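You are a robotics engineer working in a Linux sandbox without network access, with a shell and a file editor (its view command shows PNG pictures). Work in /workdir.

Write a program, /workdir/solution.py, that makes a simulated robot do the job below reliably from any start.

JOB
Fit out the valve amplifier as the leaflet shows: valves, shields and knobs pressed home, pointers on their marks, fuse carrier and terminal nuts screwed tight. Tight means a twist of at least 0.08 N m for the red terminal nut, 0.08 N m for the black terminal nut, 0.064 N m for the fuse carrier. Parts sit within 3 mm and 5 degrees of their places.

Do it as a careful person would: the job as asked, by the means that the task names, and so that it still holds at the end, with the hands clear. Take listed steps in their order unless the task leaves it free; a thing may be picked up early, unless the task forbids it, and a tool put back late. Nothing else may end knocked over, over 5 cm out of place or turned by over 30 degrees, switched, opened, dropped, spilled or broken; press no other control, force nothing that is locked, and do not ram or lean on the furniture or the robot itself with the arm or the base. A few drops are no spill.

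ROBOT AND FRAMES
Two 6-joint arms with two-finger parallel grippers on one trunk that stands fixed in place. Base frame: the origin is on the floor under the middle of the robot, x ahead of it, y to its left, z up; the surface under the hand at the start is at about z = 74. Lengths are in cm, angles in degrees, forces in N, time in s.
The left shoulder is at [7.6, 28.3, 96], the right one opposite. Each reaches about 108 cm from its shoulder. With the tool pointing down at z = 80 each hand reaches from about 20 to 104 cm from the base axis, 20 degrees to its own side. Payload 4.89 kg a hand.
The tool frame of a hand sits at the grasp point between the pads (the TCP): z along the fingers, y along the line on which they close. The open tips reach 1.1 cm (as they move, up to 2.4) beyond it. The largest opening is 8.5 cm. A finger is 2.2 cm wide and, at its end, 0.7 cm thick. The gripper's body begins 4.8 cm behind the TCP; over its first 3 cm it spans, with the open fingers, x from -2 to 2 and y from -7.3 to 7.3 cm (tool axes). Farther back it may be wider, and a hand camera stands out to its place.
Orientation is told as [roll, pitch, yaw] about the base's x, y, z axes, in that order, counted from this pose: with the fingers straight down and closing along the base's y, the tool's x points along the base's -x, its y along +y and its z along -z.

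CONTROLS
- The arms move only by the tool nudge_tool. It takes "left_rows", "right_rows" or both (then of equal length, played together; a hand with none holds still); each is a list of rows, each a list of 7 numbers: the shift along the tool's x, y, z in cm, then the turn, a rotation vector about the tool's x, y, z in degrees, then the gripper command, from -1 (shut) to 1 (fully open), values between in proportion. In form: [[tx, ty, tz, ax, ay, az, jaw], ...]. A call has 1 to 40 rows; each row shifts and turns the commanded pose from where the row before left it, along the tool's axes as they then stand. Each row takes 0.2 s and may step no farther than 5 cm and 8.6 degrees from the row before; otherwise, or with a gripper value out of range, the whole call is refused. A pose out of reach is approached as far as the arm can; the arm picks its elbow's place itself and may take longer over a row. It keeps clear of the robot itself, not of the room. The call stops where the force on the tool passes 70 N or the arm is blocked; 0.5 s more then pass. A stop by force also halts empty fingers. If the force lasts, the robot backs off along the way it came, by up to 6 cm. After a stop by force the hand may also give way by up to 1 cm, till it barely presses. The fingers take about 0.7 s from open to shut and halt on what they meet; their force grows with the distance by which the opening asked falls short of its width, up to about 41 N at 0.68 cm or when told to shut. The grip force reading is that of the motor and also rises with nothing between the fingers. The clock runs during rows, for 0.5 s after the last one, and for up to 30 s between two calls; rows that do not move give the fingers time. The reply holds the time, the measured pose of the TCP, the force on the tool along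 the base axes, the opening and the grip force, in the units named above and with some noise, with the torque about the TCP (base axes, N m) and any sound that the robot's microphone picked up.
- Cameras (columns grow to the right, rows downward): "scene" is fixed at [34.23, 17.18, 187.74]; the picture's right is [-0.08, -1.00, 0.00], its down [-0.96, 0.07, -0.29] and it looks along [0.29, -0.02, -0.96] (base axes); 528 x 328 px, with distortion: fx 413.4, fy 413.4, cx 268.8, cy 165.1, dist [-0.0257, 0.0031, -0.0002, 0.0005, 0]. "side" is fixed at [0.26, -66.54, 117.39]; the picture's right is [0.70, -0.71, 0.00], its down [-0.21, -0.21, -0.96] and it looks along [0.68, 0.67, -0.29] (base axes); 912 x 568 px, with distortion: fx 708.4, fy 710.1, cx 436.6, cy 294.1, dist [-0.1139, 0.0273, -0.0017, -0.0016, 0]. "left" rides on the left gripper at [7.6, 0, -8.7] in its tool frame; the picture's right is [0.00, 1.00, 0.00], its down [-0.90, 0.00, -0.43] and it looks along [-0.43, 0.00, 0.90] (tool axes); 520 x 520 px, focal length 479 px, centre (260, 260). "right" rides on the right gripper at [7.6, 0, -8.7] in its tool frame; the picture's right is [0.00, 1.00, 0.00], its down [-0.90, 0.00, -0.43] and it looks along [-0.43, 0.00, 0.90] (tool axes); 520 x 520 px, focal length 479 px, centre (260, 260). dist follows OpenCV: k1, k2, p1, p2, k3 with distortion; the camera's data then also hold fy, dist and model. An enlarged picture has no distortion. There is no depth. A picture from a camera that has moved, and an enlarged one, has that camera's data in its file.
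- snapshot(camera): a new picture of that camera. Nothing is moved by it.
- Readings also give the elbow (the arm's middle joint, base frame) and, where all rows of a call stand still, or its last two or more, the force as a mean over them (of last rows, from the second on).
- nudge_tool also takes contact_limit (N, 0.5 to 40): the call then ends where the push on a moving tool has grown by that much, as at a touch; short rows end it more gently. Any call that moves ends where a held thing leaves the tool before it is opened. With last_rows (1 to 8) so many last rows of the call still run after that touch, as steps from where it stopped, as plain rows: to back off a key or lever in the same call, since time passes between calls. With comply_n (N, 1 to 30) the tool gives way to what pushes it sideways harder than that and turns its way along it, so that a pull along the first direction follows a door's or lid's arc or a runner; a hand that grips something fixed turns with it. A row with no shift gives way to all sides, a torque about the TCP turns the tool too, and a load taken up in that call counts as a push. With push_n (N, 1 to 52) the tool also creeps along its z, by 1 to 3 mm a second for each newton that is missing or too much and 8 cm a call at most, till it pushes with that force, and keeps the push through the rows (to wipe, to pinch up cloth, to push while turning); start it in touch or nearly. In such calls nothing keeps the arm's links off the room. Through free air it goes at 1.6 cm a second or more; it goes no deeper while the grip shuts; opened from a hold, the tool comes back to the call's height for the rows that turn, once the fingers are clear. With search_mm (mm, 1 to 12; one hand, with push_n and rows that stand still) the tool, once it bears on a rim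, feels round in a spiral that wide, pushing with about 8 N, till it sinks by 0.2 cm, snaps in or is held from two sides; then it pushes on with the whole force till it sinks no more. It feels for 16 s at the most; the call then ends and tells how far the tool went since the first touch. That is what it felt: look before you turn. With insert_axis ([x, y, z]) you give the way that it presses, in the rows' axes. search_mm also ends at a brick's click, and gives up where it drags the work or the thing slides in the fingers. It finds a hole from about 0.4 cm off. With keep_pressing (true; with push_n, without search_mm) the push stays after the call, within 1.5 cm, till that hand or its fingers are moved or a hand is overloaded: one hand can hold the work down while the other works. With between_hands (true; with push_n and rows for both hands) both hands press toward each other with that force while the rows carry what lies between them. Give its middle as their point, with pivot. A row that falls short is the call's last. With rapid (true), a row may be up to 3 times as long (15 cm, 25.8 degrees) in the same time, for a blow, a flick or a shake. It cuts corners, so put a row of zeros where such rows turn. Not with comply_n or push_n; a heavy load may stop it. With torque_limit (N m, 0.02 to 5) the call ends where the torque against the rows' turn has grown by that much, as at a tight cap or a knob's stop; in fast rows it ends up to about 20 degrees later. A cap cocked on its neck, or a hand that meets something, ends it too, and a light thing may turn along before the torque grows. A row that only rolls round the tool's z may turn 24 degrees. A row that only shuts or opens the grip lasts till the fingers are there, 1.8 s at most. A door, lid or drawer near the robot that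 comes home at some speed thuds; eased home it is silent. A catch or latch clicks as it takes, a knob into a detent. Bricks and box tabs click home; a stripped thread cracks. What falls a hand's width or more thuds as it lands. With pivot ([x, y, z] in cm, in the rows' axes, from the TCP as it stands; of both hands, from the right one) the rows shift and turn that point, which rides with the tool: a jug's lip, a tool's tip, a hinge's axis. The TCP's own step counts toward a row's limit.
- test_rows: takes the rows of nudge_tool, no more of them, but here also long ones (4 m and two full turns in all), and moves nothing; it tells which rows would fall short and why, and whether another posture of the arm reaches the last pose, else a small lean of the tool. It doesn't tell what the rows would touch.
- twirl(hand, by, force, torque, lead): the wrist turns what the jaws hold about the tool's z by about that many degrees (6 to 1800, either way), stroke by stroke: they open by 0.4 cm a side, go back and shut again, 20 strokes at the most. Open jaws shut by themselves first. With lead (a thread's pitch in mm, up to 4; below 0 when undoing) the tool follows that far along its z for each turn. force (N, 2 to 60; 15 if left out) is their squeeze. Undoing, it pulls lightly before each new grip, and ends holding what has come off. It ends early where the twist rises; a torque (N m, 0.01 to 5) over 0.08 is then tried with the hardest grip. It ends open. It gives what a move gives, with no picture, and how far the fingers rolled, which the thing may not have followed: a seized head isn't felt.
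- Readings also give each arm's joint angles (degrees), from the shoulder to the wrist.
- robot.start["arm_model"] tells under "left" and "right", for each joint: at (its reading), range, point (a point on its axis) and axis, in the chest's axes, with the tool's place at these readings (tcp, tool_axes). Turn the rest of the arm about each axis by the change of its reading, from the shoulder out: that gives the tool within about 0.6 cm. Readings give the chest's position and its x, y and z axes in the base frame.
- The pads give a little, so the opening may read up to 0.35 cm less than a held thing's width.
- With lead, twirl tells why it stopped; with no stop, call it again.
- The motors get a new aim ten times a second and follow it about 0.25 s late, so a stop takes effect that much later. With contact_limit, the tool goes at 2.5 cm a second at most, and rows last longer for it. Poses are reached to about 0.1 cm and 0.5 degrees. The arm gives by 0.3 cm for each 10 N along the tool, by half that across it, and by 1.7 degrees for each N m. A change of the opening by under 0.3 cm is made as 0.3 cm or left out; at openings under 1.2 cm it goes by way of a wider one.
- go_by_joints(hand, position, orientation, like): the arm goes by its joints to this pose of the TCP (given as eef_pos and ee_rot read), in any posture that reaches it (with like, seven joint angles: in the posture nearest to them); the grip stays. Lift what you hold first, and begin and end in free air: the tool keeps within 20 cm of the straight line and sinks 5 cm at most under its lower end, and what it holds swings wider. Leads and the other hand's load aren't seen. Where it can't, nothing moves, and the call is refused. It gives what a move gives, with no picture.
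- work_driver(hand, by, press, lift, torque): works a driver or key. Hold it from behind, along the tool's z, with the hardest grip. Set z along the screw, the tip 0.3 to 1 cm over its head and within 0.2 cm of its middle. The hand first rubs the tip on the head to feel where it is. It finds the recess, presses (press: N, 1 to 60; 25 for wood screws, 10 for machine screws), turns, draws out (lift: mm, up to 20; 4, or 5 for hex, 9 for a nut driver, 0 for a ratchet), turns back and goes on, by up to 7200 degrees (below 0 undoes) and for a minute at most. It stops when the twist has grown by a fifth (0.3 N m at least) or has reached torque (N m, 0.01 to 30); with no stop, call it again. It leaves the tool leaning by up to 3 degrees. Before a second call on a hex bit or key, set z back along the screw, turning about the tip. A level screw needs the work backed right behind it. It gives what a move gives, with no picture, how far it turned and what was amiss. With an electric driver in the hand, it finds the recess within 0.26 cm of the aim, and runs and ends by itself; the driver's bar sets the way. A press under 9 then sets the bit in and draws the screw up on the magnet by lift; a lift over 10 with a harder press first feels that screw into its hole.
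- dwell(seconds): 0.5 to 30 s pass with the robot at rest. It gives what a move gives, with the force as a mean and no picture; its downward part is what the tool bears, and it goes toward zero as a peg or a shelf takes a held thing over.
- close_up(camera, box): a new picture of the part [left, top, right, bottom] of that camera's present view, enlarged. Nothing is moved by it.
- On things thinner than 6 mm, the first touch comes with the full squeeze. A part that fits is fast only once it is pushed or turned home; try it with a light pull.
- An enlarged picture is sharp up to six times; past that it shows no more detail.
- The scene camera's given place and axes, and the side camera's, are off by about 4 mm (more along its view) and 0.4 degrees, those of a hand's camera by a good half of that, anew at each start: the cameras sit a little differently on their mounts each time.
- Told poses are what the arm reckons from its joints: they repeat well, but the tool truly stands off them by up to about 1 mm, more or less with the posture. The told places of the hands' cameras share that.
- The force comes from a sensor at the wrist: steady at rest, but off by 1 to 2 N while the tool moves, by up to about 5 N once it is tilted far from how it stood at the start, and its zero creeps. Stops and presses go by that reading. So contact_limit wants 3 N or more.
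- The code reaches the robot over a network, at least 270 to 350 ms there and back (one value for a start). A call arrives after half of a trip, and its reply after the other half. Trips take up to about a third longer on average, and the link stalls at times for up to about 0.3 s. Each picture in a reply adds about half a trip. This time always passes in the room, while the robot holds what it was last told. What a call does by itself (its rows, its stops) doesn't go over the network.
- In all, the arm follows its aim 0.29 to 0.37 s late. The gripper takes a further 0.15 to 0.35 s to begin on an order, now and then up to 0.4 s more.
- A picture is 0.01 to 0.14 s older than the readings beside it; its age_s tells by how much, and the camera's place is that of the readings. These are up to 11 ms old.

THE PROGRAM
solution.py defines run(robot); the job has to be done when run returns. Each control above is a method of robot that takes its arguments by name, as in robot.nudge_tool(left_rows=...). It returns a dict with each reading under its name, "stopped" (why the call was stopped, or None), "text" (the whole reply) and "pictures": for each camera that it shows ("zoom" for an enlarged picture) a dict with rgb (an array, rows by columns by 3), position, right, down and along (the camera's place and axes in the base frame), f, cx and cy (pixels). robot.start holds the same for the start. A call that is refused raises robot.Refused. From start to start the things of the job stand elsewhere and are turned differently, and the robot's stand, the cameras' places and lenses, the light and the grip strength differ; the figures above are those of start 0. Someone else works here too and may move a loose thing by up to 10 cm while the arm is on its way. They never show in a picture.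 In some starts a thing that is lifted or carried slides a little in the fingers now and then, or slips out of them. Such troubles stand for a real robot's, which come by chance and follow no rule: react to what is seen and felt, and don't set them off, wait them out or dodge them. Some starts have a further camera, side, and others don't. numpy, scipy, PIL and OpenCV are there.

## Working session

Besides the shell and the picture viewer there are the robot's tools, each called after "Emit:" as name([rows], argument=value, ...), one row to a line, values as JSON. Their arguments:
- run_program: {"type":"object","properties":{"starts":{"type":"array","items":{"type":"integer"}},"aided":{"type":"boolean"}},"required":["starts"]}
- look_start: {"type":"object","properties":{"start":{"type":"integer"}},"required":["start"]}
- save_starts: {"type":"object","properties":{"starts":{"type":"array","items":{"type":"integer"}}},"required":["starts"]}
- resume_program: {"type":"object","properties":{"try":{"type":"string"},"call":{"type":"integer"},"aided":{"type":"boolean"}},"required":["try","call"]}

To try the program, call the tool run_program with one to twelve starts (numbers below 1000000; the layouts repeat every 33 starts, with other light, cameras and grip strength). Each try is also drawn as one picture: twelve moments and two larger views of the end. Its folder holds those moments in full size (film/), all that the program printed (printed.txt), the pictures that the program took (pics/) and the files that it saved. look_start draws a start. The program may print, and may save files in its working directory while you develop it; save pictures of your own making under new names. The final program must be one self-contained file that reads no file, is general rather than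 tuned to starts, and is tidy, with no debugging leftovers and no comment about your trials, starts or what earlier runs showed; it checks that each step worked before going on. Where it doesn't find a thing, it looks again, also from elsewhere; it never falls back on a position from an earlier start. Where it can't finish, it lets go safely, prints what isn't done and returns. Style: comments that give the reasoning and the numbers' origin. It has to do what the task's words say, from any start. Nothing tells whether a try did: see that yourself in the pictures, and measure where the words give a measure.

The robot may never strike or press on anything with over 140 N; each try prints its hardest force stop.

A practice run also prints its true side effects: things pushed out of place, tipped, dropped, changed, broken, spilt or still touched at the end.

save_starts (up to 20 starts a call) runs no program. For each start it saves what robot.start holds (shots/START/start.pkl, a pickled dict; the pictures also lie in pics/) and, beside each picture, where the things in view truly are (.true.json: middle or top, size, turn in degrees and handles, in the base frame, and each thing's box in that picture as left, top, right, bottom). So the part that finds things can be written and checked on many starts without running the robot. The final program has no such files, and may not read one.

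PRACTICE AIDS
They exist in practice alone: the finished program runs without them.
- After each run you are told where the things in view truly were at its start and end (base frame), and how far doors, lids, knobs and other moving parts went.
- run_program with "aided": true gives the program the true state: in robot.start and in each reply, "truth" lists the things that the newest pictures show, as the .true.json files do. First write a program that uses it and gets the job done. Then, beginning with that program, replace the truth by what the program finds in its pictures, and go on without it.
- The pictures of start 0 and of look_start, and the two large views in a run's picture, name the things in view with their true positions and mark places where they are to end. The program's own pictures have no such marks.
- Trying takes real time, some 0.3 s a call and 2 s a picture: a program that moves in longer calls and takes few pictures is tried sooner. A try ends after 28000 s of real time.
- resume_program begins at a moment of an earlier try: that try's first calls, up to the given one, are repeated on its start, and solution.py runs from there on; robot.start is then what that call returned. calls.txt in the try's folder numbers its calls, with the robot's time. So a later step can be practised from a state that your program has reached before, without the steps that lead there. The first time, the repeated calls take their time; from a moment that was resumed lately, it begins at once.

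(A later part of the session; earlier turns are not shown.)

```bash
cd /workdir && cat src/70_arms.py
```

```text
# ----------------------------------------------------------------------------
# Moving the arms
# ----------------------------------------------------------------------------

# Per row: a little under the 5 cm and 8.6 degrees that nudge_tool allows.
FREE_STEP, CARRY_STEP, NEAR_STEP, TURN_STEP = 4.7, 3.5, 2.0, 8.2
MAX_ROWS = 40
# Room kept on the way. The arm cuts corners and lags, by up to a centimetre.
TRAVEL_ROOM = 1.6
# The growth of the force that counts as a touch; the sensor is off by 2 N on the move.
TOUCH = 4.5

# Where an idle hand waits: off the table's front corner, out of the other one's way.
PARKED = {hand: Pose(np.array([33, SIDE[hand] * 58, TABLE_HEIGHT + 30]), tool_axes(0, 0, 0)) for hand in HANDS}

# Directions from which a camera may look at a place: up to 66 degrees off the vertical.
LOOKOUTS = np.array([UP] + [
    np.cos(np.radians(lean)) * UP + np.sin(np.radians(lean)) * heading(a)
    for lean in (11, 22, 33, 44, 55, 66) for a in middles(min(lean // 2 + 1, 20)) * 360])


def line(start, end):
    """The straight path between two poses, as a function of 0..1."""
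    about = turn_between(start.R, end.R)
    return lambda t: Pose(start.p + t[:, None] * (end.p - start.p), start.R @ turn(t[:, None] * about))


def joint_path(hand, poses):
    """The path through these poses that is straight in the joints, so that it
    stays within reach and within the joints' ranges."""
    joints = posture(hand, stack(poses)).joints
    way = np.append(0, np.cumsum(length(np.diff(joints, axis=0) * [1, 1, 1, 0.4, 0.4, 0.2]) + 1e-6))
    return lambda t: tool_pose(hand, np.stack([np.interp(t * way[-1], way, q) for q in joints.T], -1))


def paced(path, step):
    """Poses along a path, a row apart, with a gentle start and end."""
    t = np.linspace(0, 1, 301)
    poses = path(t)
    effort = np.maximum(length(np.diff(poses.p, axis=0)) / step,
                        length(turn_between(poses.R[:-1], poses.R[1:])) / TURN_STEP)
    effort = np.append(0, np.cumsum(effort + 1e-9))
    for count in itertools.count(1):
        pace = np.minimum(1, 0.4 * np.minimum(np.arange(count) + 1, count - np.arange(count)))
        if pace.sum() >= effort[-1]:
            return path(np.interp(np.cumsum(pace) * effort[-1] / pace.sum(), effort, t))


def inward(hand, point):
    """The level direction from a point to the arm's shoulder."""
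    return unit((SHOULDER * [1, SIDE[hand], 1] - point) * [1, 1, 0])


def raised(hand, pose, height):
    """The pose lifted to this height, and drawn towards the shoulder as far as it
    must be to stay within reach."""
    p = pose.p + max(height - pose.p[2], 0) * UP + np.arange(0, 30, 0.5)[:, None] * inward(hand, pose.p)
    reached = posture(hand, Pose(p, np.broadcast_to(pose.R, (len(p), 3, 3)))).slack > -1
    return Pose(p[reached.argmax()], pose.R) if reached.any() else pose


class Link:
    """The robot's controls and its newest readings."""

    def __init__(self, robot):
        self.robot, self.reading = robot, robot.start
        self.snaps = 0  # how often a push fit was heard to go home

    def call(self, control, **arguments):
        try:
            reply = getattr(self.robot, control)(**arguments)
        except self.robot.Refused as refusal:
            raise Trouble(f"{control} was refused: {refusal}") from None
        if "left_eef_pos" in reply:
            self.reading = reply
        self.snaps += "snap" in str(reply.get("heard"))
        return reply


class Arm:
    def __init__(self, hand, link, bench):
        self.hand, self.link, self.bench = hand, link, bench
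        self.other = None
        self.asked_opening = FULL_OPENING
        self.held, self.held_width = None, 0.0
        self.mount = IDENTITY  # how the camera sits against its told place

    def read(self, name):
        return np.array(self.link.reading[f"{self.hand}_{name}"], float)

    @property
    def pose(self):
        return Pose(self.read("eef_pos"), tool_axes(*self.read("ee_rot")))

    @property
    def opening(self):
        return float(np.clip(self.read("grip_width"), 0, FULL_OPENING))

    def solids(self):
        return arm_solids(self.hand, self.pose, self.opening)

    def obstacles(self, but=()):
        return self.bench.obstacles(but) + self.bench.cloths + self.other.solids()

    def room(self, poses, obstacles, opening=None, with_load=True):
        """For each pose, the least gap between the obstacles and the arm, the
        hand and what it carries; -1 if it is out of reach."""
        centres, radii = hand_spheres(opening or (self.opening if self.held else self.asked_opening))
        if self.held and with_load:
            load, load_radii = self.held.spheres()
            centres, radii = np.vstack([centres, load]), np.append(radii, load_radii)
        arm_centres, arm_radii = arm_spheres(self.hand, poses)
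        gap = clearance(obstacles, np.concatenate([place(poses, centres), arm_centres], -2),
                        np.append(radii, arm_radii))
        return np.where(posture(self.hand, poses).slack > -5, gap, -1)

    def rows(self, *legs):
        """Rows from the present pose through these stacks of poses."""
        p, R = map(np.concatenate, zip(stack([self.pose]), *legs))
        shifts = (np.diff(p, axis=0)[:, None] @ R[:-1])[:, 0]
        return [self.row(*step) for step in zip(shifts, turn_between(R[:-1], R[1:]))]

    def row(self, shift=(0, 0, 0), about=(0, 0, 0)):
        jaw = np.clip(2 * self.asked_opening / FULL_OPENING - 1, -1, 1)
        return [float(a) for a in (*shift, *about, jaw)]

    def nudge(self, rows, **options):
        for first in range(0, len(rows), MAX_ROWS):
            reply = self.link.call("nudge_tool", **{self.hand + "_rows": rows[first:first + MAX_ROWS]},
                                   **options)
            if reply["stopped"]:
                break
        return reply

    def follow(self, path, step):
        """Runs along a path through free air, and checks that it got there."""
        poses = paced(path, step)
        reply = self.nudge(self.rows(poses) + [self.row()])
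        self.check_grip()
        if reply["stopped"]:
            raise Trouble(f"the {self.hand} arm was stopped on its way: {reply['stopped']}")
        if length(self.pose.p - poses.p[-1]) > 1.5:
            raise Trouble(f"the {self.hand} arm fell short of where it was sent")

    def move(self, goal, step=NEAR_STEP):
        self.follow(line(self.pose, goal), step)

    def feel(self, start, goal, step):
        """Goes to a start close by and from there straight to the goal, unless it
        touches something first; tells whether it did."""
        legs = paced(line(self.pose, start), step), paced(line(start, goal), step)
        reply = self.nudge(self.rows(*legs), contact_limit=TOUCH)
        self.check_grip()
        return bool(reply["stopped"])

    def push(self, force, **search):
        """Pushes straight down with this force, and eases off again."""
        down = -self.pose.R[2]
        self.nudge([self.row()] * 8, push_n=force, insert_axis=down.tolist(), **search)
        self.check_grip()
        # The arm gives 0.3 cm for each 10 N. A search takes that load off by itself.
        if not search:
            self.nudge([self.row(-0.016 * force * down)] * 2)

    def grip(self, opening):
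        self.asked_opening = opening
        return self.nudge([self.row()])

    def take(self, part):
        """Notes a part that the fingers have shut on, and so drawn into their middle plane."""
        by_ends = abs(part.axis[1]) > 0.7
        pose = swung(part.pose, unit(part.axis * (Y if by_ends else X + UP)), part.middle)
        self.held, self.held_width = Part(part.shape, shifted(pose, -part.middle * Y)), self.opening

    def holds(self):
        return self.opening > 0.6 * self.held_width

    def check_grip(self):
        if self.held and not self.holds():
            raise Trouble(f"the {self.held.shape.name} has slipped out of the fingers")

    def twirl(self, degrees, torque):
        """Turns what is between the fingers along its thread. Gives how far the fingers
        rolled before the twist rose to this torque, or None if it never did."""
        reply = self.link.call("twirl", hand=self.hand, by=degrees, force=15, torque=torque,
                               lead=float(np.sign(degrees)) * THREAD_PITCH)
        self.asked_opening = self.opening
        return abs(reply["fingers rolled"]) if "torque" in (reply["stopped"] or "") else None

    def in_the_open(self, pose, obstacles):
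        """The pose, lifted straight up out of a narrow place if it is in one."""
        lifted = stack([raised(self.hand, pose, pose.p[2] + k) for k in range(12)])
        room = self.room(lifted, obstacles)
        room[np.minimum.accumulate(room) < min(room[0], 0.5) - 0.3] = -1
        return pick_out(lifted, np.minimum(room, TRAVEL_ROOM).argmax())

    def route(self, start, goal, obstacles):
        """The lowest free path between two poses, or None. A low path is short,
        and what may slip from the fingers on it does not fall far."""
        ends = self.room(stack([start, goal]), obstacles) - 0.15
        halfway = pick_out(joint_path(self.hand, [start, goal])(np.array([0.5])), 0)
        for height, back in ((0, 0), (8, 0), (13, 0), (18, 0), (23, 0), (18, 15), (29, 0),
                             (29, 15), (36, 0), (36, 25), (45, 10)):
            height += TABLE_HEIGHT
            stops = [start, raised(self.hand, start, height), raised(self.hand, goal, height), goal]
            if back:
                stops.insert(2, raised(self.hand, shifted(halfway, -back * X), height))
            path = joint_path(self.hand, stops)
            poses = path(np.linspace(0, 1, 70))
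            # Near its ends a path can't have more room than they have.
            wanted = np.minimum.reduce([np.full(70, TRAVEL_ROOM)] + [
                room + 0.15 * length(poses.p - end.p) for room, end in zip(ends, (start, goal))])
            if (self.room(poses, obstacles) >= wanted).all():
                return path
        return None

    def try_travel(self, goal):
        """Goes to the goal if there is a free way; tells whether there was. Narrow
        places are left and entered in moves of their own, which cut no corners."""
        obstacles = self.obstacles()
        start, end = (self.in_the_open(pose, obstacles) for pose in (self.pose, goal))
        path = self.route(start, end, obstacles)
        if path is not None:
            if length(start.p - self.pose.p) > 0.5:
                self.move(start)
            self.follow(path, CARRY_STEP if self.held else FREE_STEP)
            if length(end.p - goal.p) > 0.5:
                self.move(goal)
        return path is not None

    def travel(self, goal):
        if not self.try_travel(goal):
            raise Trouble(f"there is no free way for the {self.hand} arm")

    def park(self):
        if length(self.pose.p - PARKED[self.hand].p) > 5:
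            self.travel(PARKED[self.hand])

    def look_at(self, target, distance, cost, facing=None):
        """Goes to the best free pose from which the camera looks at the target. `cost`
        rates the camera's places; 1 is worth as much as a 120 degree move."""
        rolls = np.arange(0, 360, 30)
        eyes = np.repeat(target + distance * LOOKOUTS, len(rolls), 0)
        axes = axes_about(unit(target - eyes), X) @ turn(np.tile(rolls, len(LOOKOUTS))[:, None] * UP)
        poses = compose(Pose(eyes, axes), inverse(CAMERA))
        there = posture(self.hand, poses)
        way = np.abs(there.joints - posture(self.hand, self.pose).joints).max(-1)
        costs = np.repeat(cost(target + distance * LOOKOUTS), len(rolls)) + way / 120
        if facing is not None:
            costs += angle(axes[..., 1] * [1, 1, 0], facing) / 30
        order = [k for k in np.argsort(costs) if there.slack[k] > 2]
        obstacles = self.obstacles()
        for first in range(0, len(order), 30):
            batch = pick_out(poses, order[first:first + 30])
            free = self.room(batch, obstacles, FULL_OPENING) > TRAVEL_ROOM + 0.6
            if free.any() and self.try_travel(pick_out(batch, free.argmax())):
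                return
        raise Trouble(f"the {self.hand} camera can't get near enough to look")

    def picture(self):
        view = View(self.link.call("snapshot", camera=self.hand)["pictures"][self.hand], self.hand, self.mount)
        view.reading = self.pose
        view.blockers = finger_solids(view.tool, self.opening) + self.other.solids()
        return view
```

```bash
cd /workdir && cat src/75_plans.py
```

```text
# ----------------------------------------------------------------------------
# Choosing how to take a part from one place to another
# ----------------------------------------------------------------------------

# A part is held across its diameter, so its axis lies in the pads' plane. The slant
# is the angle from the tool's z to the part's foot, towards the camera. With a slant
# of 45 degrees a lying part is picked up and stood upright with the hand leaning
# equally far, and the camera sees its foot. Only to get it out of a tight spot may a
# short part be held by its two ends; such a grip has no slant.
Grips = namedtuple("Grips", "held width slant cost")
# `pick` and `put` are the tool's poses at the two ends, each with the pose from
# which the hand comes in. `goal` is where that leaves the part.
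Stop = namedtuple("Stop", "tool above")
Plan = namedtuple("Plan", "cost hand pick put goal opening width")

# How finely grips are tried: the step of the roll about the part's axis, the depths of
# the part's axis behind the fingertips, and the room left between pad and part as the
# hand comes down. In a tight spot a pad may graze the part, which then rolls aside.
Search = namedtuple("Search", "roll_step depths rooms")
ROOMY = Search(15, (0.05, 0.3, 0.6, 1.0, 1.4, 1.9), (0.55, 0.3))
TIGHT = Search(6, (0.05, 0.25, 0.45, 0.7), (0.25, 0.1))
# The hand comes down on a part, and leaves it, from this far off.
APPROACH = 5.0
# Straight ahead and about halfway out, both arms can lean the hand any way.
EASY_PLACE = (50, 0)


@lru_cache
def grips_of(shape, search):
    """The ways to hold a shape. A grip is the better, the longer the line on which
    the pads touch it, even if they are 1.5 mm off their aim."""
    s = np.arange(0.025, shape.length, 0.05)
    radii = np.array([shape.radius_at(a) for a in s])
    # Pins, domes and a nut's collar are no places to hold; a fuse's stem is, at a pinch.
    holdable = radii > (0 if shape is FUSE_CARRIER and search is TIGHT else min(0.85 * shape.radius, 1.4))
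    heights = np.arange(shape.length - 0.15, 0, -0.6 if shape.length > 5 else -0.3)
    found = []
    for slant, height, depth in itertools.product(range(-135, 181, 15), heights, search.depths):
        R = turn((180 + slant) * Y)
        across, inward = np.abs((s - height) * R[0, 2]), depth - (s - height) * R[2, 2]
        # How far inside the pad's outline each point of the axis lies.
        inside = np.minimum.reduce([PAD_HALF_WIDTH - across, inward, PAD_LENGTH - inward])
        radius = radii[inside > -0.1].max()
        touched = (inside > 0.15) & (radii > radius - 0.06) & holdable
        held = Pose((tip_reach(2 * radius) - depth) * UP - height * R[:, 2], R)
        if touched.sum() > 5 and clearance(Part(shape, held).solids(), *hand_spheres(2 * radius + 0.5)) > 0.2:
            # A grip also suffers from being far off the middle, and from being at the pads' very edge.
            cost = (1.2 * max(1 - 0.05 * touched.sum() / min(2.6, 0.75 * shape.length), 0)
                    + 0.2 * max(abs(s[touched].mean() - shape.length / 2) - 1.5, 0)
                    + 1.5 * max(min(0.8, 0.6 * radius) - inside[touched].max(), 0))
            found.append((held, round(2 * radius, 2), slant, cost))
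    if search is TIGHT and shape in (RED_NUT, BLACK_NUT, FUSE_CARRIER, KNOB, SHIELD):
        for x, depth in itertools.product((0, -0.6, 0.6), search.depths[-2:]):
            foot = np.array([x, -shape.length / 2, tip_reach(shape.length) - depth])
            found.append((Pose(foot, axes_about(Y)), shape.length, np.nan, 1.5 + abs(x) - depth))
    held, *rest = zip(*found)
    return Grips(stack(held), *map(np.array, rest))


@lru_cache
def padded_hand(width, room):
    """The hand's spheres with the fingers open, but reaching as far as when they shut
    on this width. They are enlarged by a margin that grows from nothing at the tips."""
    centres, radii = hand_spheres(width + 2 * room)
    centres = centres + (tip_reach(width) - tip_reach(width + 2 * room)) * UP
    behind_tips = tip_reach(width) - centres[:, 2]
    return centres, radii + min(0.8, 2.7 * room) * np.clip((behind_tips - 2) / 8, 0, 1)


class Planner:
    def __init__(self, bench):
        self.bench = bench
        self.failed = []  # picks that did not work, as poses of the tool

    def obstacles(self, hand, but):
        other = HANDS[1 - HANDS.index(hand)]
        return self.bench.obstacles(but) + arm_solids(other, PARKED[other], FULL_OPENING)

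    def rate(self, hand, tools, widths, room, obstacles):
        """The cost of each of these poses of the tool; infinite where it can't be."""
        slack = posture(hand, tools).slack
        lean = angle(tools.R[..., 2], -UP)
        costs = 0.6 * (lean / 60) ** 2 + np.clip(6 - slack, 0, 6) / 12
        costs[(slack < -1) | (lean > 80)] = np.inf
        for width in np.unique(widths):
            centres, radii = padded_hand(width, room)
            # The fingertips rule out most poses, so they are tried first.
            these, tips = (widths == width) & np.isfinite(costs), centres[:, 2] > tip_reach(width) - 1
            gap = clearance(obstacles, place(pick_out(tools, these), centres[tips]), radii[tips])
            costs[these] += np.where(gap > room / 6, 0, np.inf)
            these &= np.isfinite(costs)
            poses = pick_out(tools, these)
            arm_centres, arm_radii = arm_spheres(hand, poses)
            spheres = np.concatenate([place(poses, centres), arm_centres], -2), np.append(radii, arm_radii + 1)
            gap = clearance(obstacles, *spheres)
            # A cloth gives way, but it is better left alone.
            into_cloth = np.maximum(0.5 - clearance(self.bench.cloths, *spheres), 0)
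            costs[these] += np.where((gap > room / 6) & (into_cloth < 2.5),
                                     2 * np.maximum(0.45 - gap, 0) + 1.2 * into_cloth, np.inf)
        return costs

    def stop(self, hand, tool, part, width, room, obstacles, upright_only=False):
        """The stop at this pose of the tool, or None. The open hand must be able to
        come in past the part, and the part to leave with the hand: straight up if
        that can be, else along the fingers."""
        centres, radii = padded_hand(width, room)
        load, load_radii = part.spheres()
        for way in (UP, -tool.R[:, 2])[:1 if upright_only else 2]:
            wish = shifted(tool, APPROACH * way)
            above = raised(hand, shifted(wish, (tool.p[2] - wish.p[2]) * UP), wish.p[2])
            poses = line(tool, above)(np.linspace(0, 1, 6))
            gaps = clearance(obstacles, load + (poses.p - tool.p)[:, None], load_radii)
            if (length(above.p - wish.p) < 1.6 and gaps.min() > min(gaps[0], 0) - 0.15
                    and clearance(obstacles + part.solids(), place(poses, centres), radii).min() > 0):
                return Stop(tool, above)
        return None

    def transfer(self, part, goals, search=ROOMY, slants=None, keyed=False, but=()):
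        """The best plan that brings the part to one of the goals, which are pairs of a
        pose and a cost, or None. Unless it is keyed, it may roll about its axis."""
        grips = grips_of(part.shape, search)
        chosen = np.isin(grips.slant, slants) | (slants is None)
        held, widths = pick_out(grips.held, chosen), grips.width[chosen]
        hold = inverse(Pose(held.p[:, None], held.R[:, None]))
        rolled = axes_about(part.axis) @ turn(np.arange(0, 360, search.roll_step)[:, None] * UP)
        picks = compose(Pose(part.pose.p, rolled), hold)
        own = np.repeat(grips.cost[chosen, None], len(rolled), 1)
        for tool in self.failed:
            own += 2 * ((length(picks.p - tool.p) < 1.5) & (dot(picks.R[..., 2], tool.R[:, 2]) > 0.98)
                        & (np.abs(dot(picks.R[..., 1], tool.R[:, 1])) > 0.9))
        if keyed:
            # The pointer stands out from a knob's side, so it should not lie under a pad.
            own += 1.5 * (np.abs(dot(picks.R[..., 1], part.pose.R[:, 0])) > 0.75)
        widths = np.broadcast_to(widths[:, None], own.shape)
        best, least = None, np.inf
        for room, hand in itertools.product(search.rooms, HANDS):
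            obstacles = self.obstacles(hand, [part, *but])
            taking = own + ROOMY.rooms[0] - room + self.rate(hand, picks, widths, room, obstacles)
            rows = np.nonzero(taking.min(1) < least)[0]
            for goal, goal_cost in goals if len(rows) else ():
                puts = compose(Pose(goal.p, goal.R @ part.pose.R.T @ rolled), pick_out(hold, rows))
                putting = goal_cost + self.rate(hand, puts, widths[rows], room, obstacles)
                costs = taking[rows][:, :, None] + putting[:, None]
                if keyed:
                    costs[:, ~np.eye(len(rolled), dtype=bool)] = np.inf
                costs = costs.reshape(len(rows), -1)
                for k in np.argsort(costs.min(1))[:12]:
                    if costs[k].min() >= least:
                        break
                    i, j = divmod(costs[k].argmin(), len(rolled))
                    width = widths[rows[k], 0]
                    pick = self.stop(hand, pick_out(picks, (rows[k], i)), part, width, room, obstacles)
                    put = pick and self.stop(hand, pick_out(puts, (k, j)), Part(part.shape, goal),
                                             width, room, obstacles, upright_only=True)
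                    if put:
                        least = costs[k].min()
                        best = Plan(least, hand, pick, put, goal, width + 2 * room, width)
        return best

    def onto_seat(self, part, step, seat):
        """A plan that takes the part straight to its seat, or None. A threaded one
        only has to be set on its thread; it can be taken afresh to turn it."""
        goal = shifted(self.bench.home(step, seat), step.thread * UP)
        knob = part.shape is KNOB
        return self.transfer(part, [(goal, 0)], slants=[0] if knob else range(61), keyed=knob)

    def from_above(self, part, width, height, rolls):
        """The best hand to come down on a standing part, with the fingertips at this
        height on it when they are this far apart, and its stop. It must be free to
        roll on by these angles. Beyond an upright hand's reach it may lean a little."""
        best, least = None, np.inf
        for hand, lean in itertools.product(HANDS, np.arange(0, 12, 1.5)):
            obstacles = self.obstacles(hand, [part, part.seat])
            axes = turn(lean * np.cross(UP, inward(hand, part.top))) @ tool_axes(0, 0, 0)
            axes = axes @ turn(np.arange(0, 360, 15)[:, None] * UP)
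            tools = Pose(part.pose.p + height * part.axis - tip_reach(width) * axes[..., 2], axes)
            costs = lean / 3 + self.rate(hand, tools, np.full(len(axes), width), 0.5 * (width > 0) + 0.05, obstacles)
            costs = np.mean([np.roll(costs, -roll // 15) for roll in rolls], 0)
            costs += np.abs(posture(hand, tools).joints[:, 5] - rolls[-1] / 2) / 400
            if costs.min() < least:
                tool = pick_out(tools, costs.argmin())
                best, least = (hand, Stop(tool, raised(hand, tool, tool.p[2] + APPROACH))), costs.min()
        if best is None:
            raise Trouble(f"no hand can get at the {part.shape.name} from above")
        return best

    def put_down(self, hand, held, width):
        """The best stop at which the part in this hand can be set down on the table."""
        obstacles, rolls = self.obstacles(hand, []), turn(np.arange(0, 360, 10)[:, None] * UP)
        best, least = None, np.inf
        for goal, goal_cost in self.resting_goals(held):
            tools = compose(Pose(goal.p, goal.R @ rolls), inverse(held.pose))
            # Set down from 3 mm up, a part comes to no harm, and the fingers may be just as far past it.
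            costs = goal_cost + self.rate(hand, shifted(tools, 0.3 * UP), np.full(len(rolls), width), 0.55, obstacles)
            if costs.min() < least:
                tool = pick_out(tools, costs.argmin())
                best, least = Stop(tool, shifted(tool, APPROACH * UP)), costs.min()
        if best is None:
            raise Trouble(f"the {held.shape.name} can't be set down as it is held")
        return best

    def free_place(self, part):
        """A level place in front of the board that both hands reach with ease, clear of other things."""
        span = part.shape.length / 2 + 2
        xy = grid(np.arange(TABLE[0][0] + span + 3, BOARD[0][0] - span, 1.5), np.arange(-36, 37, 3))
        points = self.bench.at(*xy.T, 0)
        others = [solid for other in self.bench.parts if other is not part for solid in other.solids()]
        crowding = 3 - clearance(others + self.bench.cloths, points[:, None] + UP, span + 3)
        return points[(crowding + length(points[:, :2] - EASY_PLACE) / 20).argmin()]

    def resting_goals(self, part):
        """Poses in which the part can rest at a free place. A stubby one should stand."""
        shape, spot = part.shape, self.free_place(part)
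        goals = [(Pose(spot, np.eye(3)), 0)] if shape.stubby else []
        for axis in heading(middles(8) * 360):
            foot = spot + shape.radius * UP - axis * shape.length / 2
            goals.append((Pose(foot, axes_about(axis)), 5 * shape.stubby))
        return goals

    def aside(self, part, but=()):
        """A plan that lays the part down where it can be taken in any way, or None."""
        goals = self.resting_goals(part)
        return self.transfer(part, goals, ROOMY, but=but) or self.transfer(part, goals, TIGHT, but=but)

    def next_move(self, part, step, seat):
        """The plan to carry out next, and whether it ends on the seat: a detour by
        way of a free place pays if the straight way needs a very poor grip."""
        straight = self.onto_seat(part, step, seat)
        if straight and straight.cost < 2.6:
            return straight, True
        aside = self.aside(part)
        if straight and aside:
            before, part.pose = part.pose, aside.goal
            onward = self.onto_seat(part, step, seat)
            part.pose = before
            if not onward or aside.cost + onward.cost + 0.8 > straight.cost:
                aside = None
        return (aside, False) if aside else (straight, True)

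    def in_the_way(self, part):
        """A loose neighbour that keeps the hand from this part and can be taken away."""
        def nearness(other):
            return clearance(other.solids(), *part.spheres()) + length(other.middle - part.middle) / 10

        for other in sorted((a for a in self.bench.loose() if a is not part), key=nearness)[:3]:
            if self.aside(part, but=[other]) and self.aside(other):
                return other
        return None
```

```bash
cd /workdir && cat src/80_looking.py
```

```text
# ----------------------------------------------------------------------------
# Looking
# ----------------------------------------------------------------------------

# The left camera's tour; the right one's is its mirror image. Each stop has a target in
# the bench frame, a distance, the camera's lean and the way it leans, and for three views
# of the chassis the way that the picture's foot faces, so that the mount can be told.
TOUR = [((-27, 13, 0), 42, 0, 0, None),
        ((-3, 5, DECK), 27, 25, 180, 0),
        ((-3, 6, DECK), 25, 15, 200, -100),
        ((-3, 8, DECK), 25, 30, 120, 90),
        ((10, 27, 0), 40, 10, 120, None),
        ((13, 41, 0), 42, 12, 150, None),
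        ((-3, 44, 0), 42, 0, 0, None),
        ((-25, 38, 0), 42, 0, 0, None),
        ((-9, 24, 0), 40, 20, 180, None)]
# From this near a pixel is under half a millimetre, and the fingertips stay 8 cm off.
CLOSE, WIDE = 21, 38


def leaning(lean, towards):
    return np.cos(np.radians(lean)) * UP + np.sin(np.radians(lean)) * heading(towards)


class Scout:
    """Takes the pictures that tell where things are, and keeps the bench up to date."""

    def __init__(self, link, bench, arms):
        self.link, self.bench, self.arms = link, bench, arms
        self.casts = {}
        self.last_seen = {}  # for each shape, where a part went missing

    def arm_for(self, point):
        return self.arms["left" if point[1] > 0 else "right"]

    def prepare(self, view):
        view.expect(self.bench.obstacles(but=self.bench.loose()))
        classify(view, self.casts[view.source])
        return view

    def look(self, arm, target, distance, cost, facing=None):
        """Moves a camera to look at the target, and takes a picture."""
        arm.other.park()
        arm.look_at(target, distance, cost, facing)
        # Out here the fingers can open again, which they do as the arm moves on.
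        arm.asked_opening = FULL_OPENING
        return arm.picture()

    def tour(self):
        views = []
        for arm in self.arms.values():
            side = SIDE[arm.hand]
            for (x, y, z), distance, lean, towards, facing in TOUR:
                target, wish = self.bench.at(x, side * y, z), self.bench.frame.R @ leaning(lean, side * towards)
                views.append(self.look(arm, target, distance, lambda eyes: angle(eyes - target, wish) / 12,
                                       None if facing is None else heading(side * facing)))
        return views

    def scene(self):
        return View(self.link.call("snapshot", camera="scene")["pictures"]["scene"], "scene")

    def locate_bench(self):
        """Finds the board from above and then the chassis from close by. If that fails,
        the board is sought afresh, with the arms out of the way and in the hands'
        pictures too. Gives those pictures and the mounts of their cameras."""
        views, overview = [], View(self.link.robot.start["pictures"]["scene"], "scene")
        for _ in range(3):
            self.bench.frame, outline = find_board([overview] + views)
            if outline > 0.35:
                views = self.tour()
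                find_sockets(self.bench, views)
                mounts, edges = calibrate(self.bench, views)
                if edges > 0.55:
                    return views, mounts
            for arm in self.arms.values():
                arm.park()
            overview = self.scene()
        raise Trouble("the chassis does not show clearly in the pictures")

    def survey(self):
        """Finds the chassis, the cameras' mounts, the leaflet, the cloths and the parts."""
        bench = self.bench
        views, mounts = self.locate_bench()
        for view in views:
            view.expect(bench.furniture()[:-2])
        for hand, arm in self.arms.items():
            arm.mount = mounts[hand]
            self.casts[hand] = colour_cast([view for view in views if view.source == hand])
        for view in views:
            classify(view, self.casts[view.source])
        leaflet, outline = find_leaflet(bench, views)
        bench.leaflet = leaflet if outline > 0.3 else None
        views = [self.prepare(view) for view in views]
        bench.cloths = find_cloths(bench, views)
        bench.parts += find_parts(bench, views, KIT)

    def views_of(self, point, distance, axis=UP):
        """Pictures of a place, one after the other, each from a new side. Something that
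        lies there along this axis is seen from its two ends first."""
        obstacles = [a for a in self.bench.obstacles() if a.distance(point) > 1]
        used = []

        def cost(eyes):
            rays = unit(eyes - point)
            costs = np.abs(angle(rays, UP) - 36) / 20 + 4 * hidden(obstacles, point, eyes)
            costs += sum(np.maximum(50 - angle(rays, ray), 0) / 12 for ray in used)
            if len(used) < 2 and abs(axis[2]) < 0.5:
                end = -np.sign(dot(used[0], axis)) * dot(rays, axis) if used else np.abs(dot(rays, axis))
                costs += 4 * np.maximum(0.6 - end, 0)
            return costs

        arm = self.arm_for(point)
        while True:
            view = self.prepare(self.look(arm, point, distance, cost))
            used.append(unit(view.camera.p - point))
            yield view

    def forget(self, part):
        self.bench.parts.remove(part)
        self.last_seen[part.shape] = part.middle

    def examine(self, part):
        """Measures a loose part from close by, with its neighbours. If it is not there
        any more, it is forgotten. Tells whether it is there."""
        views = []
        for view in itertools.islice(self.views_of(part.middle, CLOSE, part.axis), 4):
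            views.append(view)
            if len(views) > 1:
                seen, score = measured(self.bench, part, views)
                if score < LEAST_MERIT or (score > SURE_MERIT and way_up_is_clear(seen, views)):
                    break
        if score < CLOSE_MERIT:
            self.forget(part)
            self.bench.parts += find_parts(self.bench, views, self.bench.missing(), part.middle, 14)
            return False
        part.pose = seen.pose
        for other in self.bench.loose():
            if other is not part and all(view.shows(other.middle) for view in views):
                seen, edges = fitted(other, views, [0.5] * 3 + [0.3] * 3)
                if merit(self.bench, seen, views, edges) > SURE_MERIT:
                    other.pose = seen.pose
        return True

    def search(self, shape):
        """Looks for what is missing till a part of this shape turns up: round where
        one was last seen, and then all over the table."""
        bench, views, last_seen = self.bench, [], self.last_seen.pop(shape, None)
        if last_seen is not None:
            last_seen = np.append(last_seen[:2], TABLE_HEIGHT + 3)
            views += itertools.islice(self.views_of(last_seen, WIDE), 3)
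            bench.parts += find_parts(bench, views, bench.missing(), last_seen, 20)
        if shape in bench.missing():
            views += map(self.prepare, self.tour())
            # With so many views it also shows which of the other parts have been moved.
            bench.parts = [part for part in bench.parts if part.seat]
            bench.parts += find_parts(bench, views, bench.missing())

    def confirm(self, part, view):
        """The loose part as one more view shows it. It rests where it did, so it can
        only have shifted on the level and turned."""
        points, _, seen = part.shape.edges(part.pose.p, part.axis, view.camera.p)
        if (seen & view.shows(points)).sum() < 0.3 * seen.sum():
            return part
        seen, edges = fitted(part, [view], [0.4, 0.4, 0.02, 0.01, 0.01, 0.2])
        if merit(self.bench, seen, [view], edges) < LEAST_MERIT or length(seen.middle - part.middle) > 0.6:
            raise Trouble(f"the {part.shape.name} is no longer where it was")
        return seen

    def put_right(self, view, seat, load=()):
        """The view, with its camera put right by the seats in it, this one counting most.
        If they are clearly somewhere else, it is the chassis that has shifted."""
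        bench = self.bench
        view.expect(bench.obstacles(but=SEATS) + list(load))
        outline = bench_outlines(bench, view, SEATS)
        if len(outline[0]) > 50 and support([find_edges(view, *outline, 0.25)], 0.1) < 0.45:
            drag, edges = find_drag(bench, view)
            if edges > 0.45 and length(compose(bench.chassis, drag).p - bench.chassis.p) > 0.2:
                bench.drag_chassis(drag)
                view.expect(bench.obstacles(but=SEATS) + list(load))
        near = [a for a in SEATS if np.hypot(a.x - seat.x, a.y - seat.y) < 9]
        drift = np.zeros(3)
        for reach in (0.25, 0.15, 0.1):
            outlines = [bench_outlines(bench, view, seats) for seats in (near, [seat])]
            found = [find_edges(view, *outline, reach) for outline in outlines if len(outline[0]) > 5]
            if found:
                step = robust_step(-np.vstack([a.normals for a in found]), found, reach / 2, drift, [0.07] * 3)
                view.camera, view.tool = shifted(view.camera, step), shifted(view.tool, step)
                drift += step
        return self.prepare(view)

    def view_of_seat(self, arm, seat):
        return self.put_right(arm.picture(), seat, arm.load())

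    def inspect(self, part, step, arm=None):
        """Measures a part that should be on its seat, first from where this arm is. What
        is missing or looks wrong is looked at from other sides too. If the part is not
        there, it is forgotten. Tells whether it is there."""
        seat, part.seat = part.seat, None
        others = (self.put_right(view, seat) for view in self.views_of(part.middle, CLOSE))
        views = [self.view_of_seat(arm, seat) if arm else next(others)]
        while True:
            seen = seen_on_seat(self.bench, step, seat, views)
            # A part that is not fast yet may well stand high.
            if len(views) == 3 or (seen and not (part.fast and self.bench.stands_high(seen, step))
                                   and abs(self.bench.pointer_error(seen)) <= POINTER_TOLERANCE):
                break
            views.append(next(others))
        if seen:
            part.pose, part.seat = seen.pose, seat
        else:
            self.forget(part)
        return bool(seen)
```

```bash
cd /workdir && cat src/85_handling.py src/90_job.py; cat dev/log.py dev/opt.py dev/build.py
```

```text
# ----------------------------------------------------------------------------
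# Handling the parts
# ----------------------------------------------------------------------------

# A held part waits this far above its seat while it is measured.
HOVER = 1.3
# Push fits take 45 N at the most, and the pads hold about 30 N along a part.
START_PUSH, GRIP_PUSH, FINGER_PUSH = 7, 30, 49


class Fitter:
    """The moves that touch a part."""

    def __init__(self, link, bench, arms, scout, planner):
        self.link, self.bench, self.arms = link, bench, arms
        self.scout, self.planner = scout, planner

    def pick(self, part, plan):
        """Takes the part and lifts it. Gives the arm."""
        arm = self.arms[plan.hand]
        arm.other.park()
        arm.asked_opening = plan.opening
        arm.travel(plan.pick.above)
        view = self.scout.prepare(arm.picture())
        seen = self.scout.confirm(part, view)
        change = compose(seen.pose, inverse(part.pose))
        tool, above = (view.aim(compose(change, pose)) for pose in plan.pick)
        part.pose = seen.pose
        amiss = None
        if arm.feel(above, tool, 0.4):
            # Just short of the goal it is only the ground under the fingertips.
            if length(arm.pose.p - tool.p) > 0.35:
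                amiss = f"the hand met something on its way to the {part.shape.name}"
            arm.move(shifted(arm.pose, 0.3 * unit(above.p - tool.p)))
        if not amiss:
            arm.grip(0)
            # The opening may read up to 0.35 cm less than the width.
            if not -0.4 < arm.opening - plan.width < 0.25:
                amiss = f"the fingers shut to {arm.opening:.1f} cm on the {part.shape.name}"
                arm.grip(plan.opening)
        if amiss:
            self.planner.failed.append(plan.pick.tool)
            arm.move(above)
            raise Trouble(amiss)
        arm.take(Part(part.shape, compose(inverse(arm.pose), view.aim(part.pose))))
        self.bench.parts.remove(part)
        arm.move(above)
        return arm

    def leave(self, arm, seat=None):
        """Notes the held part as standing where it is now."""
        part = Part(arm.held.shape, compose(arm.pose, arm.held.pose), seat)
        self.bench.parts.append(part)
        arm.held = None
        return part

    def withdraw(self, arm):
        arm.move(raised(arm.hand, arm.pose, arm.pose.p[2] + APPROACH))

    def put_down(self, arm):
        """Sets the held part down at a free place, feeling for the table."""
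        width = arm.opening
        stop = self.planner.put_down(arm.hand, arm.held, round(width, 1))
        arm.travel(stop.above)
        if not arm.feel(stop.above, shifted(stop.tool, 0.6 * UP), 0.4):
            arm.feel(arm.pose, shifted(stop.tool, -0.3 * UP), 0.15)
        self.leave(arm)
        arm.grip(width + 1.2)
        self.withdraw(arm)

    def line_up(self, arm, hover, seat):
        """The pose of the tool that holds the part in this pose over its seat. One
        picture shows both, so that the errors of the camera's place drop out. If that
        pose is far from the present one, the hand goes there and looks again."""
        name = arm.held.shape.name
        for _ in range(4):
            view = self.scout.view_of_seat(arm, seat)
            arm.held = in_hand(arm.held, view)
            now = compose(view.tool, arm.held.pose)
            goal = hover if arm.held.shape is KNOB else Pose(hover.p, swung(now, UP, now.p).R)
            tool = view.aim(compose(goal, inverse(arm.held.pose)))
            ends = stack([tool, shifted(tool, -HOVER * UP)])
            if arm.room(ends, arm.obstacles(), with_load=False).min() < -0.1:
                raise Trouble(f"the {name} has slid too far in the fingers")
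            if length(goal.p - now.p) < 0.45 and length(turn_between(goal.R, now.R)) < 3:
                return tool
            arm.move(tool)
        raise Trouble(f"the {name} does not come to rest over the {seat.name}")

    def insert(self, arm, plan, step, seat):
        """Lowers the held part into its seat. A push fit is pushed home as far as the
        grip can, and a threaded part is set on its thread. Gives the part."""
        depth = DECK + step.rim + HOVER - self.bench.local(plan.goal.p)[2]
        hover, snaps = shifted(plan.goal, depth * UP), self.link.snaps
        arm.travel(raised(arm.hand, plan.put.tool, plan.put.tool.p[2] + depth))
        for _ in range(3):
            start = self.line_up(arm, hover, seat)
            arm.feel(start, shifted(start, -(depth + 0.3) * UP), 0.2 if depth < 4 else 0.3)
            if not step.thread or start.p[2] - arm.pose.p[2] < depth - 0.3:
                arm.push(START_PUSH if step.thread else GRIP_PUSH, search_mm=4)
            if self.link.snaps > snaps or start.p[2] - arm.pose.p[2] > HOVER + 0.3:
                part = self.leave(arm, seat)
                part.fast = self.link.snaps > snaps and not step.thread
                return part
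            arm.move(start)
        raise Trouble(f"the {step.shape.name} does not find its way onto the {seat.name}")

    def come_down(self, part, width, height, rolls=(0,)):
        """Lowers a hand from above till its fingertips are at this height on a part
        that stands on its seat. Gives the arm."""
        hand, stop = self.planner.from_above(part, width, height, rolls)
        arm = self.arms[hand]
        arm.other.park()
        arm.travel(shifted(stop.above, 0.5 * UP))
        arm.grip(width and width + 1.1)
        view = self.scout.view_of_seat(arm, part.seat)
        tool, above = map(view.aim, stop)
        if arm.feel(above, tool, 0.3) and width and arm.pose.p[2] > tool.p[2] + 0.4:
            raise Trouble(f"the hand met something on its way to the {part.shape.name}")
        return arm

    def press(self, part):
        """Presses a part home with the shut fingertips on its top. No push fit takes more
        than this, so one that stays silent was home before. Gives the arm."""
        arm = self.come_down(part, 0, part.shape.length)
        arm.push(FINGER_PUSH)
        part.fast = True
        self.withdraw(arm)
        return arm

    def screw(self, part, step, arm=None):
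        """Screws a part tight, with the hand that still holds it from above if there
        is one. Gives the arm."""
        if arm is None:
            grip = part.shape.sections[-1]
            arm = self.come_down(part, 2 * grip.r0, grip.s0 + 0.2, range(0, 181, 15))
        if part.fast:
            # It went tight before it was home, so it sits askew: back it off first.
            arm.twirl(-720, 2 * step.torque)
        # A call gives about three turns, and the longest thread has six and a half.
        # It is tight once a fresh grip can't turn it any farther.
        rolled = (arm.twirl(1800, step.torque) for _ in range(7))
        part.fast = any(degrees is not None and degrees < 60 for degrees in rolled)
        self.withdraw(arm)
        return arm

    def turn_to_mark(self, knob):
        """Turns a knob on its shaft till it points at its mark. Gives the arm."""
        error, width = self.bench.pointer_error(knob), 2 * KNOB.radius
        arm = self.come_down(knob, width, 0.5, sorted({0, -15 * round(error / 15)}, key=abs))
        arm.grip(0)
        arm.move(Pose(arm.pose.p, turn(error * UP) @ arm.pose.R))
        arm.grip(width + 1.1)
        self.withdraw(arm)
        return arm
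# ----------------------------------------------------------------------------
# The job
# ----------------------------------------------------------------------------

# Moves and mishaps allowed for one seat. Clearing the way, laying the part down to
# take it anew, setting it in and pressing it come to four without any mishap.
ATTEMPTS = 14


class Job:
    def __init__(self, robot):
        self.link, self.bench = Link(robot), Bench()
        self.arms = {hand: Arm(hand, self.link, self.bench) for hand in HANDS}
        self.arms["left"].other, self.arms["right"].other = self.arms["right"], self.arms["left"]
        self.scout, self.planner = Scout(self.link, self.bench, self.arms), Planner(self.bench)
        self.fitter = Fitter(self.link, self.bench, self.arms, self.scout, self.planner)
        self.to_do = [(step, seat) for step in STEPS for seat in step.seats]

    def next_part(self, step):
        """A loose part for this step, just examined. Of like parts, the left one
        goes to the left seat, so that the arms keep to their sides."""
        onward = step.seats[-1].y - step.seats[0].y
        for _ in range(4):
            if not self.bench.loose(step.shape):
                self.scout.search(step.shape)
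            if parts := self.bench.loose(step.shape):
                part = min(parts, key=lambda part: onward * self.bench.local(part.middle)[1])
                if self.scout.examine(part):
                    return part
        raise Trouble(f"the {step.shape.name} is nowhere to be seen")

    def clear_the_way(self, part):
        other = self.planner.in_the_way(part)
        if other is None:
            raise Trouble(f"no hand can get at the {part.shape.name}")
        if self.scout.examine(other) and (plan := self.planner.aside(other)):
            self.fitter.put_down(self.fitter.pick(other, plan))

    def fetch(self, step, seat):
        """Brings a part to the seat, or else does what has to come first."""
        part = self.next_part(step)
        plan, straight = self.planner.next_move(part, step, seat)
        if plan is None:
            self.clear_the_way(part)
        elif not straight:
            self.fitter.put_down(self.fitter.pick(part, plan))
        else:
            arm = self.fitter.pick(part, plan)
            part = self.fitter.insert(arm, plan, step, seat)
            if step.thread and angle(arm.pose.R[:, 2], -UP) < 2:
                self.fitter.screw(part, step, arm)
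            else:
                arm.grip(plan.opening)
                self.fitter.withdraw(arm)
            self.scout.inspect(part, step, arm)

    def make_good(self, part, step):
        """Does what a part on its seat still needs."""
        if abs(self.bench.pointer_error(part)) > POINTER_TOLERANCE:
            arm = self.fitter.turn_to_mark(part)
        elif step.thread:
            arm = self.fitter.screw(part, step)
        else:
            arm = self.fitter.press(part)
        self.scout.inspect(part, step, arm)

    def free_hands(self):
        """Gets the hands out of narrow places and empty, after something went wrong."""
        for arm in self.arms.values():
            if arm.held and not arm.holds():
                self.scout.last_seen[arm.held.shape] = compose(arm.pose, arm.held.pose).p
                arm.held = None
            if arm.room(stack([arm.pose]), arm.obstacles())[0] < 1:
                self.fitter.withdraw(arm)
            if arm.held:
                self.fitter.put_down(arm)

    def recover(self, step, seat):
        """Frees the hands. A part that was lost over its seat may have fallen into it."""
        self.free_hands()
        home, lost_at = self.bench.home(step, seat), self.scout.last_seen.get(step.shape)
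        if lost_at is not None and length((lost_at - home.p)[:2]) < 1.5:
            self.bench.parts.append(Part(step.shape, home, seat))
            del self.scout.last_seen[step.shape]
        if part := self.bench.on_seat(step, seat):
            self.scout.inspect(part, step)

    def fit(self, step, seat):
        """Works at one seat till its part is home, whatever goes wrong on the way."""
        mishap = None
        for _ in range(ATTEMPTS):
            try:
                if mishap:
                    self.recover(step, seat)
                    mishap = None
                if part := self.bench.on_seat(step, seat):
                    self.make_good(part, step)
                else:
                    self.fetch(step, seat)
            except Trouble as trouble:
                mishap = trouble
                continue
            part = self.bench.on_seat(step, seat)
            flaw = self.bench.flaw(part, step) if part else f"is not on the {seat.name}"
            if flaw is None:
                return
        raise mishap or Trouble(f"the {step.shape.name} {flaw}")

    def work(self):
        self.scout.survey()
        while self.to_do:
            self.fit(*self.to_do[0])
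            self.to_do.pop(0)

    def finish(self):
        self.free_hands()
        for arm in self.arms.values():
            arm.park()


def run(robot):
    job = Job(robot)
    for stage in (job.work, job.finish):
        try:
            stage()
        except Trouble as trouble:
            print(f"Stopped: {trouble}.")
    for step, seat in job.to_do:
        print(f"Not done: the {step.shape.name} on the {seat.name}.")
    if not job.to_do:
        print("The amplifier is fitted out.")
# ---- development only: log every call ----
import pickle as _pickle, time as _time, traceback as _tb
np.set_printoptions(precision=2, suppress=True, linewidth=200)
_LOG = []
_NOTES = open("notes.txt", "w")
_LINK = []
_SHAPES = {s.name: s for s in (POWER_VALVE, RECTIFIER, SMALL_VALVE, SHIELD, KNOB, RED_NUT, BLACK_NUT, FUSE_CARRIER)}
def _note(*a):
    t = _LINK[0].reading.get("t", 0) if _LINK else 0
    print(f"[{len(_LOG)} t{t:.0f}]", *a, file=_NOTES, flush=True)
_call = Link.call
def _logged(self, control, **arguments):
    _LINK[:] = [self]
    t0 = _time.time()
    reply = _call(self, control, **arguments)
    slim = {k: v for k, v in reply.items() if k != "pictures"}
    slim["pictures"] = {c: {k: v for k, v in p.items() if k != "rgb"} for c, p in reply.get("pictures", {}).items()}
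    _LOG.append((control, arguments, slim, _time.time() - t0, _time.process_time()))
    h = arguments.get("hand") or next((h for h in HANDS if h + "_rows" in arguments), None)
    known = ("t:", "left_", "right_", "chest")
    extra = [r for r in reply["text"].splitlines() if not r.startswith(known) and "joints allow" not in r]
    if h and (extra or len(arguments) > 1):
        _note("    .", control[:5], h[0], {k: v for k, v in arguments.items() if k in ("push_n", "by")} or "", np.array(reply[h + "_eef_pos"]),
              "F", np.array(reply[h + "_ft_force"]), "w", reply[h + "_grip_width"], "; ".join(extra)[:260])
    return reply
Link.call = _logged
def _save():
    _pickle.dump(_LOG, open("log.pkl", "wb"))
def _wrap(owner, name, say):
    old = owner[name] if isinstance(owner, dict) else getattr(owner, name)
    def new(*a, **k):
        r = old(*a, **k)
        s = say(r, *a, **k)
        if s: _note(s)
        return r
    if isinstance(owner, dict): owner[name] = new
    else: setattr(owner, name, new)
def _p(part): return f"{part.shape.name} {part.middle} ax{part.axis}"
def _slant(p):
    h = compose(inverse(p.put.tool), p.goal).R[:, 2]
    return "ends" if abs(h[1]) > .7 else round(float(np.degrees(np.arctan2(-h[0], -h[2]))))
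def _plan(p): return p and f"{p.hand} slant {_slant(p)} lean {angle(p.pick.tool.R[:, 2], -UP):.0f} cost {p.cost:.1f} w {p.width}/{p.opening:.2f}"
def _inhand(r, held, view):
    d = compose(r.pose, inverse(held.pose))
    e = support(part_edges(Part(r.shape, compose(view.tool, r.pose)), [view], 0.12))
    return f"  in_hand foot {r.pose.p} d {r.pose.p - held.pose.p} turn {Rotation.from_matrix(d.R).as_rotvec(degrees=True).round(1)} edges {e:.2f}"
_G = globals()
_wrap(_G, "calibrate", lambda r, b, v: f"calibrate {r[1]:.2f} {b.frame.p} yaw {bearing(b.frame.R[:, 0]):.2f}")
_wrap(_G, "find_leaflet", lambda r, b, v: f"leaflet {r[1]:.2f} {b.local(r[0].p)}")
_wrap(_G, "find_parts", lambda r, b, v, w, *a: f"find_parts {len(r)} of {len(w)} " + ("; ".join(map(_p, r)) if len(w) < 5 else ""))
_wrap(_G, "measured", lambda r, b, p, v: f"  measured({len(v)}) {r[1]:.2f} {_p(r[0])} moved {length(r[0].middle - p.middle):.2f} mark {top_mark(r[0], v):.2f}")
_wrap(_G, "in_hand", _inhand)
_wrap(_G, "find_board", lambda r, v: f"board {r[1]:.2f}")
_wrap(_G, "seen_on_seat", lambda r, b, st, seat, v: f"  on_seat({len(v)}) " + ("None" if r is None else f"{r.pose.p - b.home(st, seat).p} tilt {angle(r.axis, UP):.1f} yaw {bearing(r.pose.R[:, 0]):.1f} edges {support(part_edges(r, v, 0.12)):.2f}"))
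_wrap(Scout, "confirm", lambda r, s, p, v: "  confirm " + ("unseen" if r is p else f"{r.middle - p.middle} {angle(r.axis, p.axis):.1f} merit {merit(s.bench, r, [v], support(part_edges(r, [v], 0.12))):.2f}"))
_wrap(Planner, "next_move", lambda r, *a: f"  plan {_plan(r[0])} straight {r[1]}")
_wrap(Arm, "take", lambda r, a, p: f"  take w {a.opening:.2f} off {p.middle[1]:.2f} {p.axis[1]:.2f}")
_init = Trouble.__init__
def _trouble(self, *a):
    _init(self, *a); _note("TROUBLE", *a)
Trouble.__init__ = _trouble
def _state(job):
    b = job.bench; P = lambda a: (a.p, a.R)
    return dict(frame=P(b.frame), leaflet=b.leaflet and P(b.leaflet), cloths=[(h.corner, h.field < 0) for h in b.cloths],
                parts=[(p.shape.name, P(p.pose), p.seat and p.seat.name, p.fast) for p in b.parts], casts=job.scout.casts,
                arms={h: (P(a.mount), a.asked_opening) for h, a in job.arms.items()}, left=len(job.to_do), call=len(_LOG),
                random=RANDOM.bit_generator.state)
def _restore(job, d):
    b = job.bench; seats = {s.name: s for s in SEATS}
    b.frame, b.leaflet = Pose(*d["frame"]), d["leaflet"] and Pose(*d["leaflet"])
    b.cloths = [Heap(b.frame, c, f) for c, f in d["cloths"]]
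    b.parts = [Part(_SHAPES[n], Pose(*p), seats.get(s), fast) for n, p, s, fast in d["parts"]]
    job.scout.casts = d["casts"]; job.to_do = job.to_do[len(job.to_do) - d["left"]:]
    for h, (m, o) in d["arms"].items(): job.arms[h].mount, job.arms[h].asked_opening = Pose(*m), o
    RANDOM.bit_generator.state = d["random"]
_STATES = []
_fit = Job.fit
def _fit_logged(self, step, seat):
    _STATES.append(_state(self)); _pickle.dump(_STATES, open("states.pkl", "wb")); _save()
    _note(f"== {len(_STATES) - 1} {step.shape.name} -> {seat.name}")
    if len(_STATES) > _G.get("_LIMIT", 99): raise Trouble("dev limit")
    try:
        return _fit(self, step, seat)
    except Trouble:
        if not _G.get("_SKIP"): raise
        _note("SKIPPED")
Job.fit = _fit_logged
if "_RESUME" in _G:
    import base64 as _b64, zlib as _z
    _d = _pickle.loads(_z.decompress(_b64.b64decode(_RESUME)))
    def _work(self):
        _restore(self, _d)
        while self.to_do:
            self.fit(*self.to_do[0]); self.to_do.pop(0)
    Job.work = _work
_run = run
def run(robot):
    t0 = _time.time()
    try:
        _run(robot)
    except Exception:
        _note(_tb.format_exc()); print("CRASH", _tb.format_exc()[-300:])
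    _note(f"end real {_time.time() - t0:.0f} cpu {_time.process_time():.0f}")
    _save()
_SKIP = True; ATTEMPTS = 8
"""Concatenate src/*.py (and optional dev footers) into a file."""
import sys,glob
def source(extra=()):
    parts=[open(f).read().strip('\n') for f in sorted(glob.glob('/workdir/src/*.py'))]+[open(f).read() for f in extra]
    return '\n\n\n'.join(parts)+'\n'
if __name__=='__main__':
    open('/workdir/solution.py','w').write(source(sys.argv[1:]))
    compile(open('/workdir/solution.py').read(),'solution.py','exec')
```

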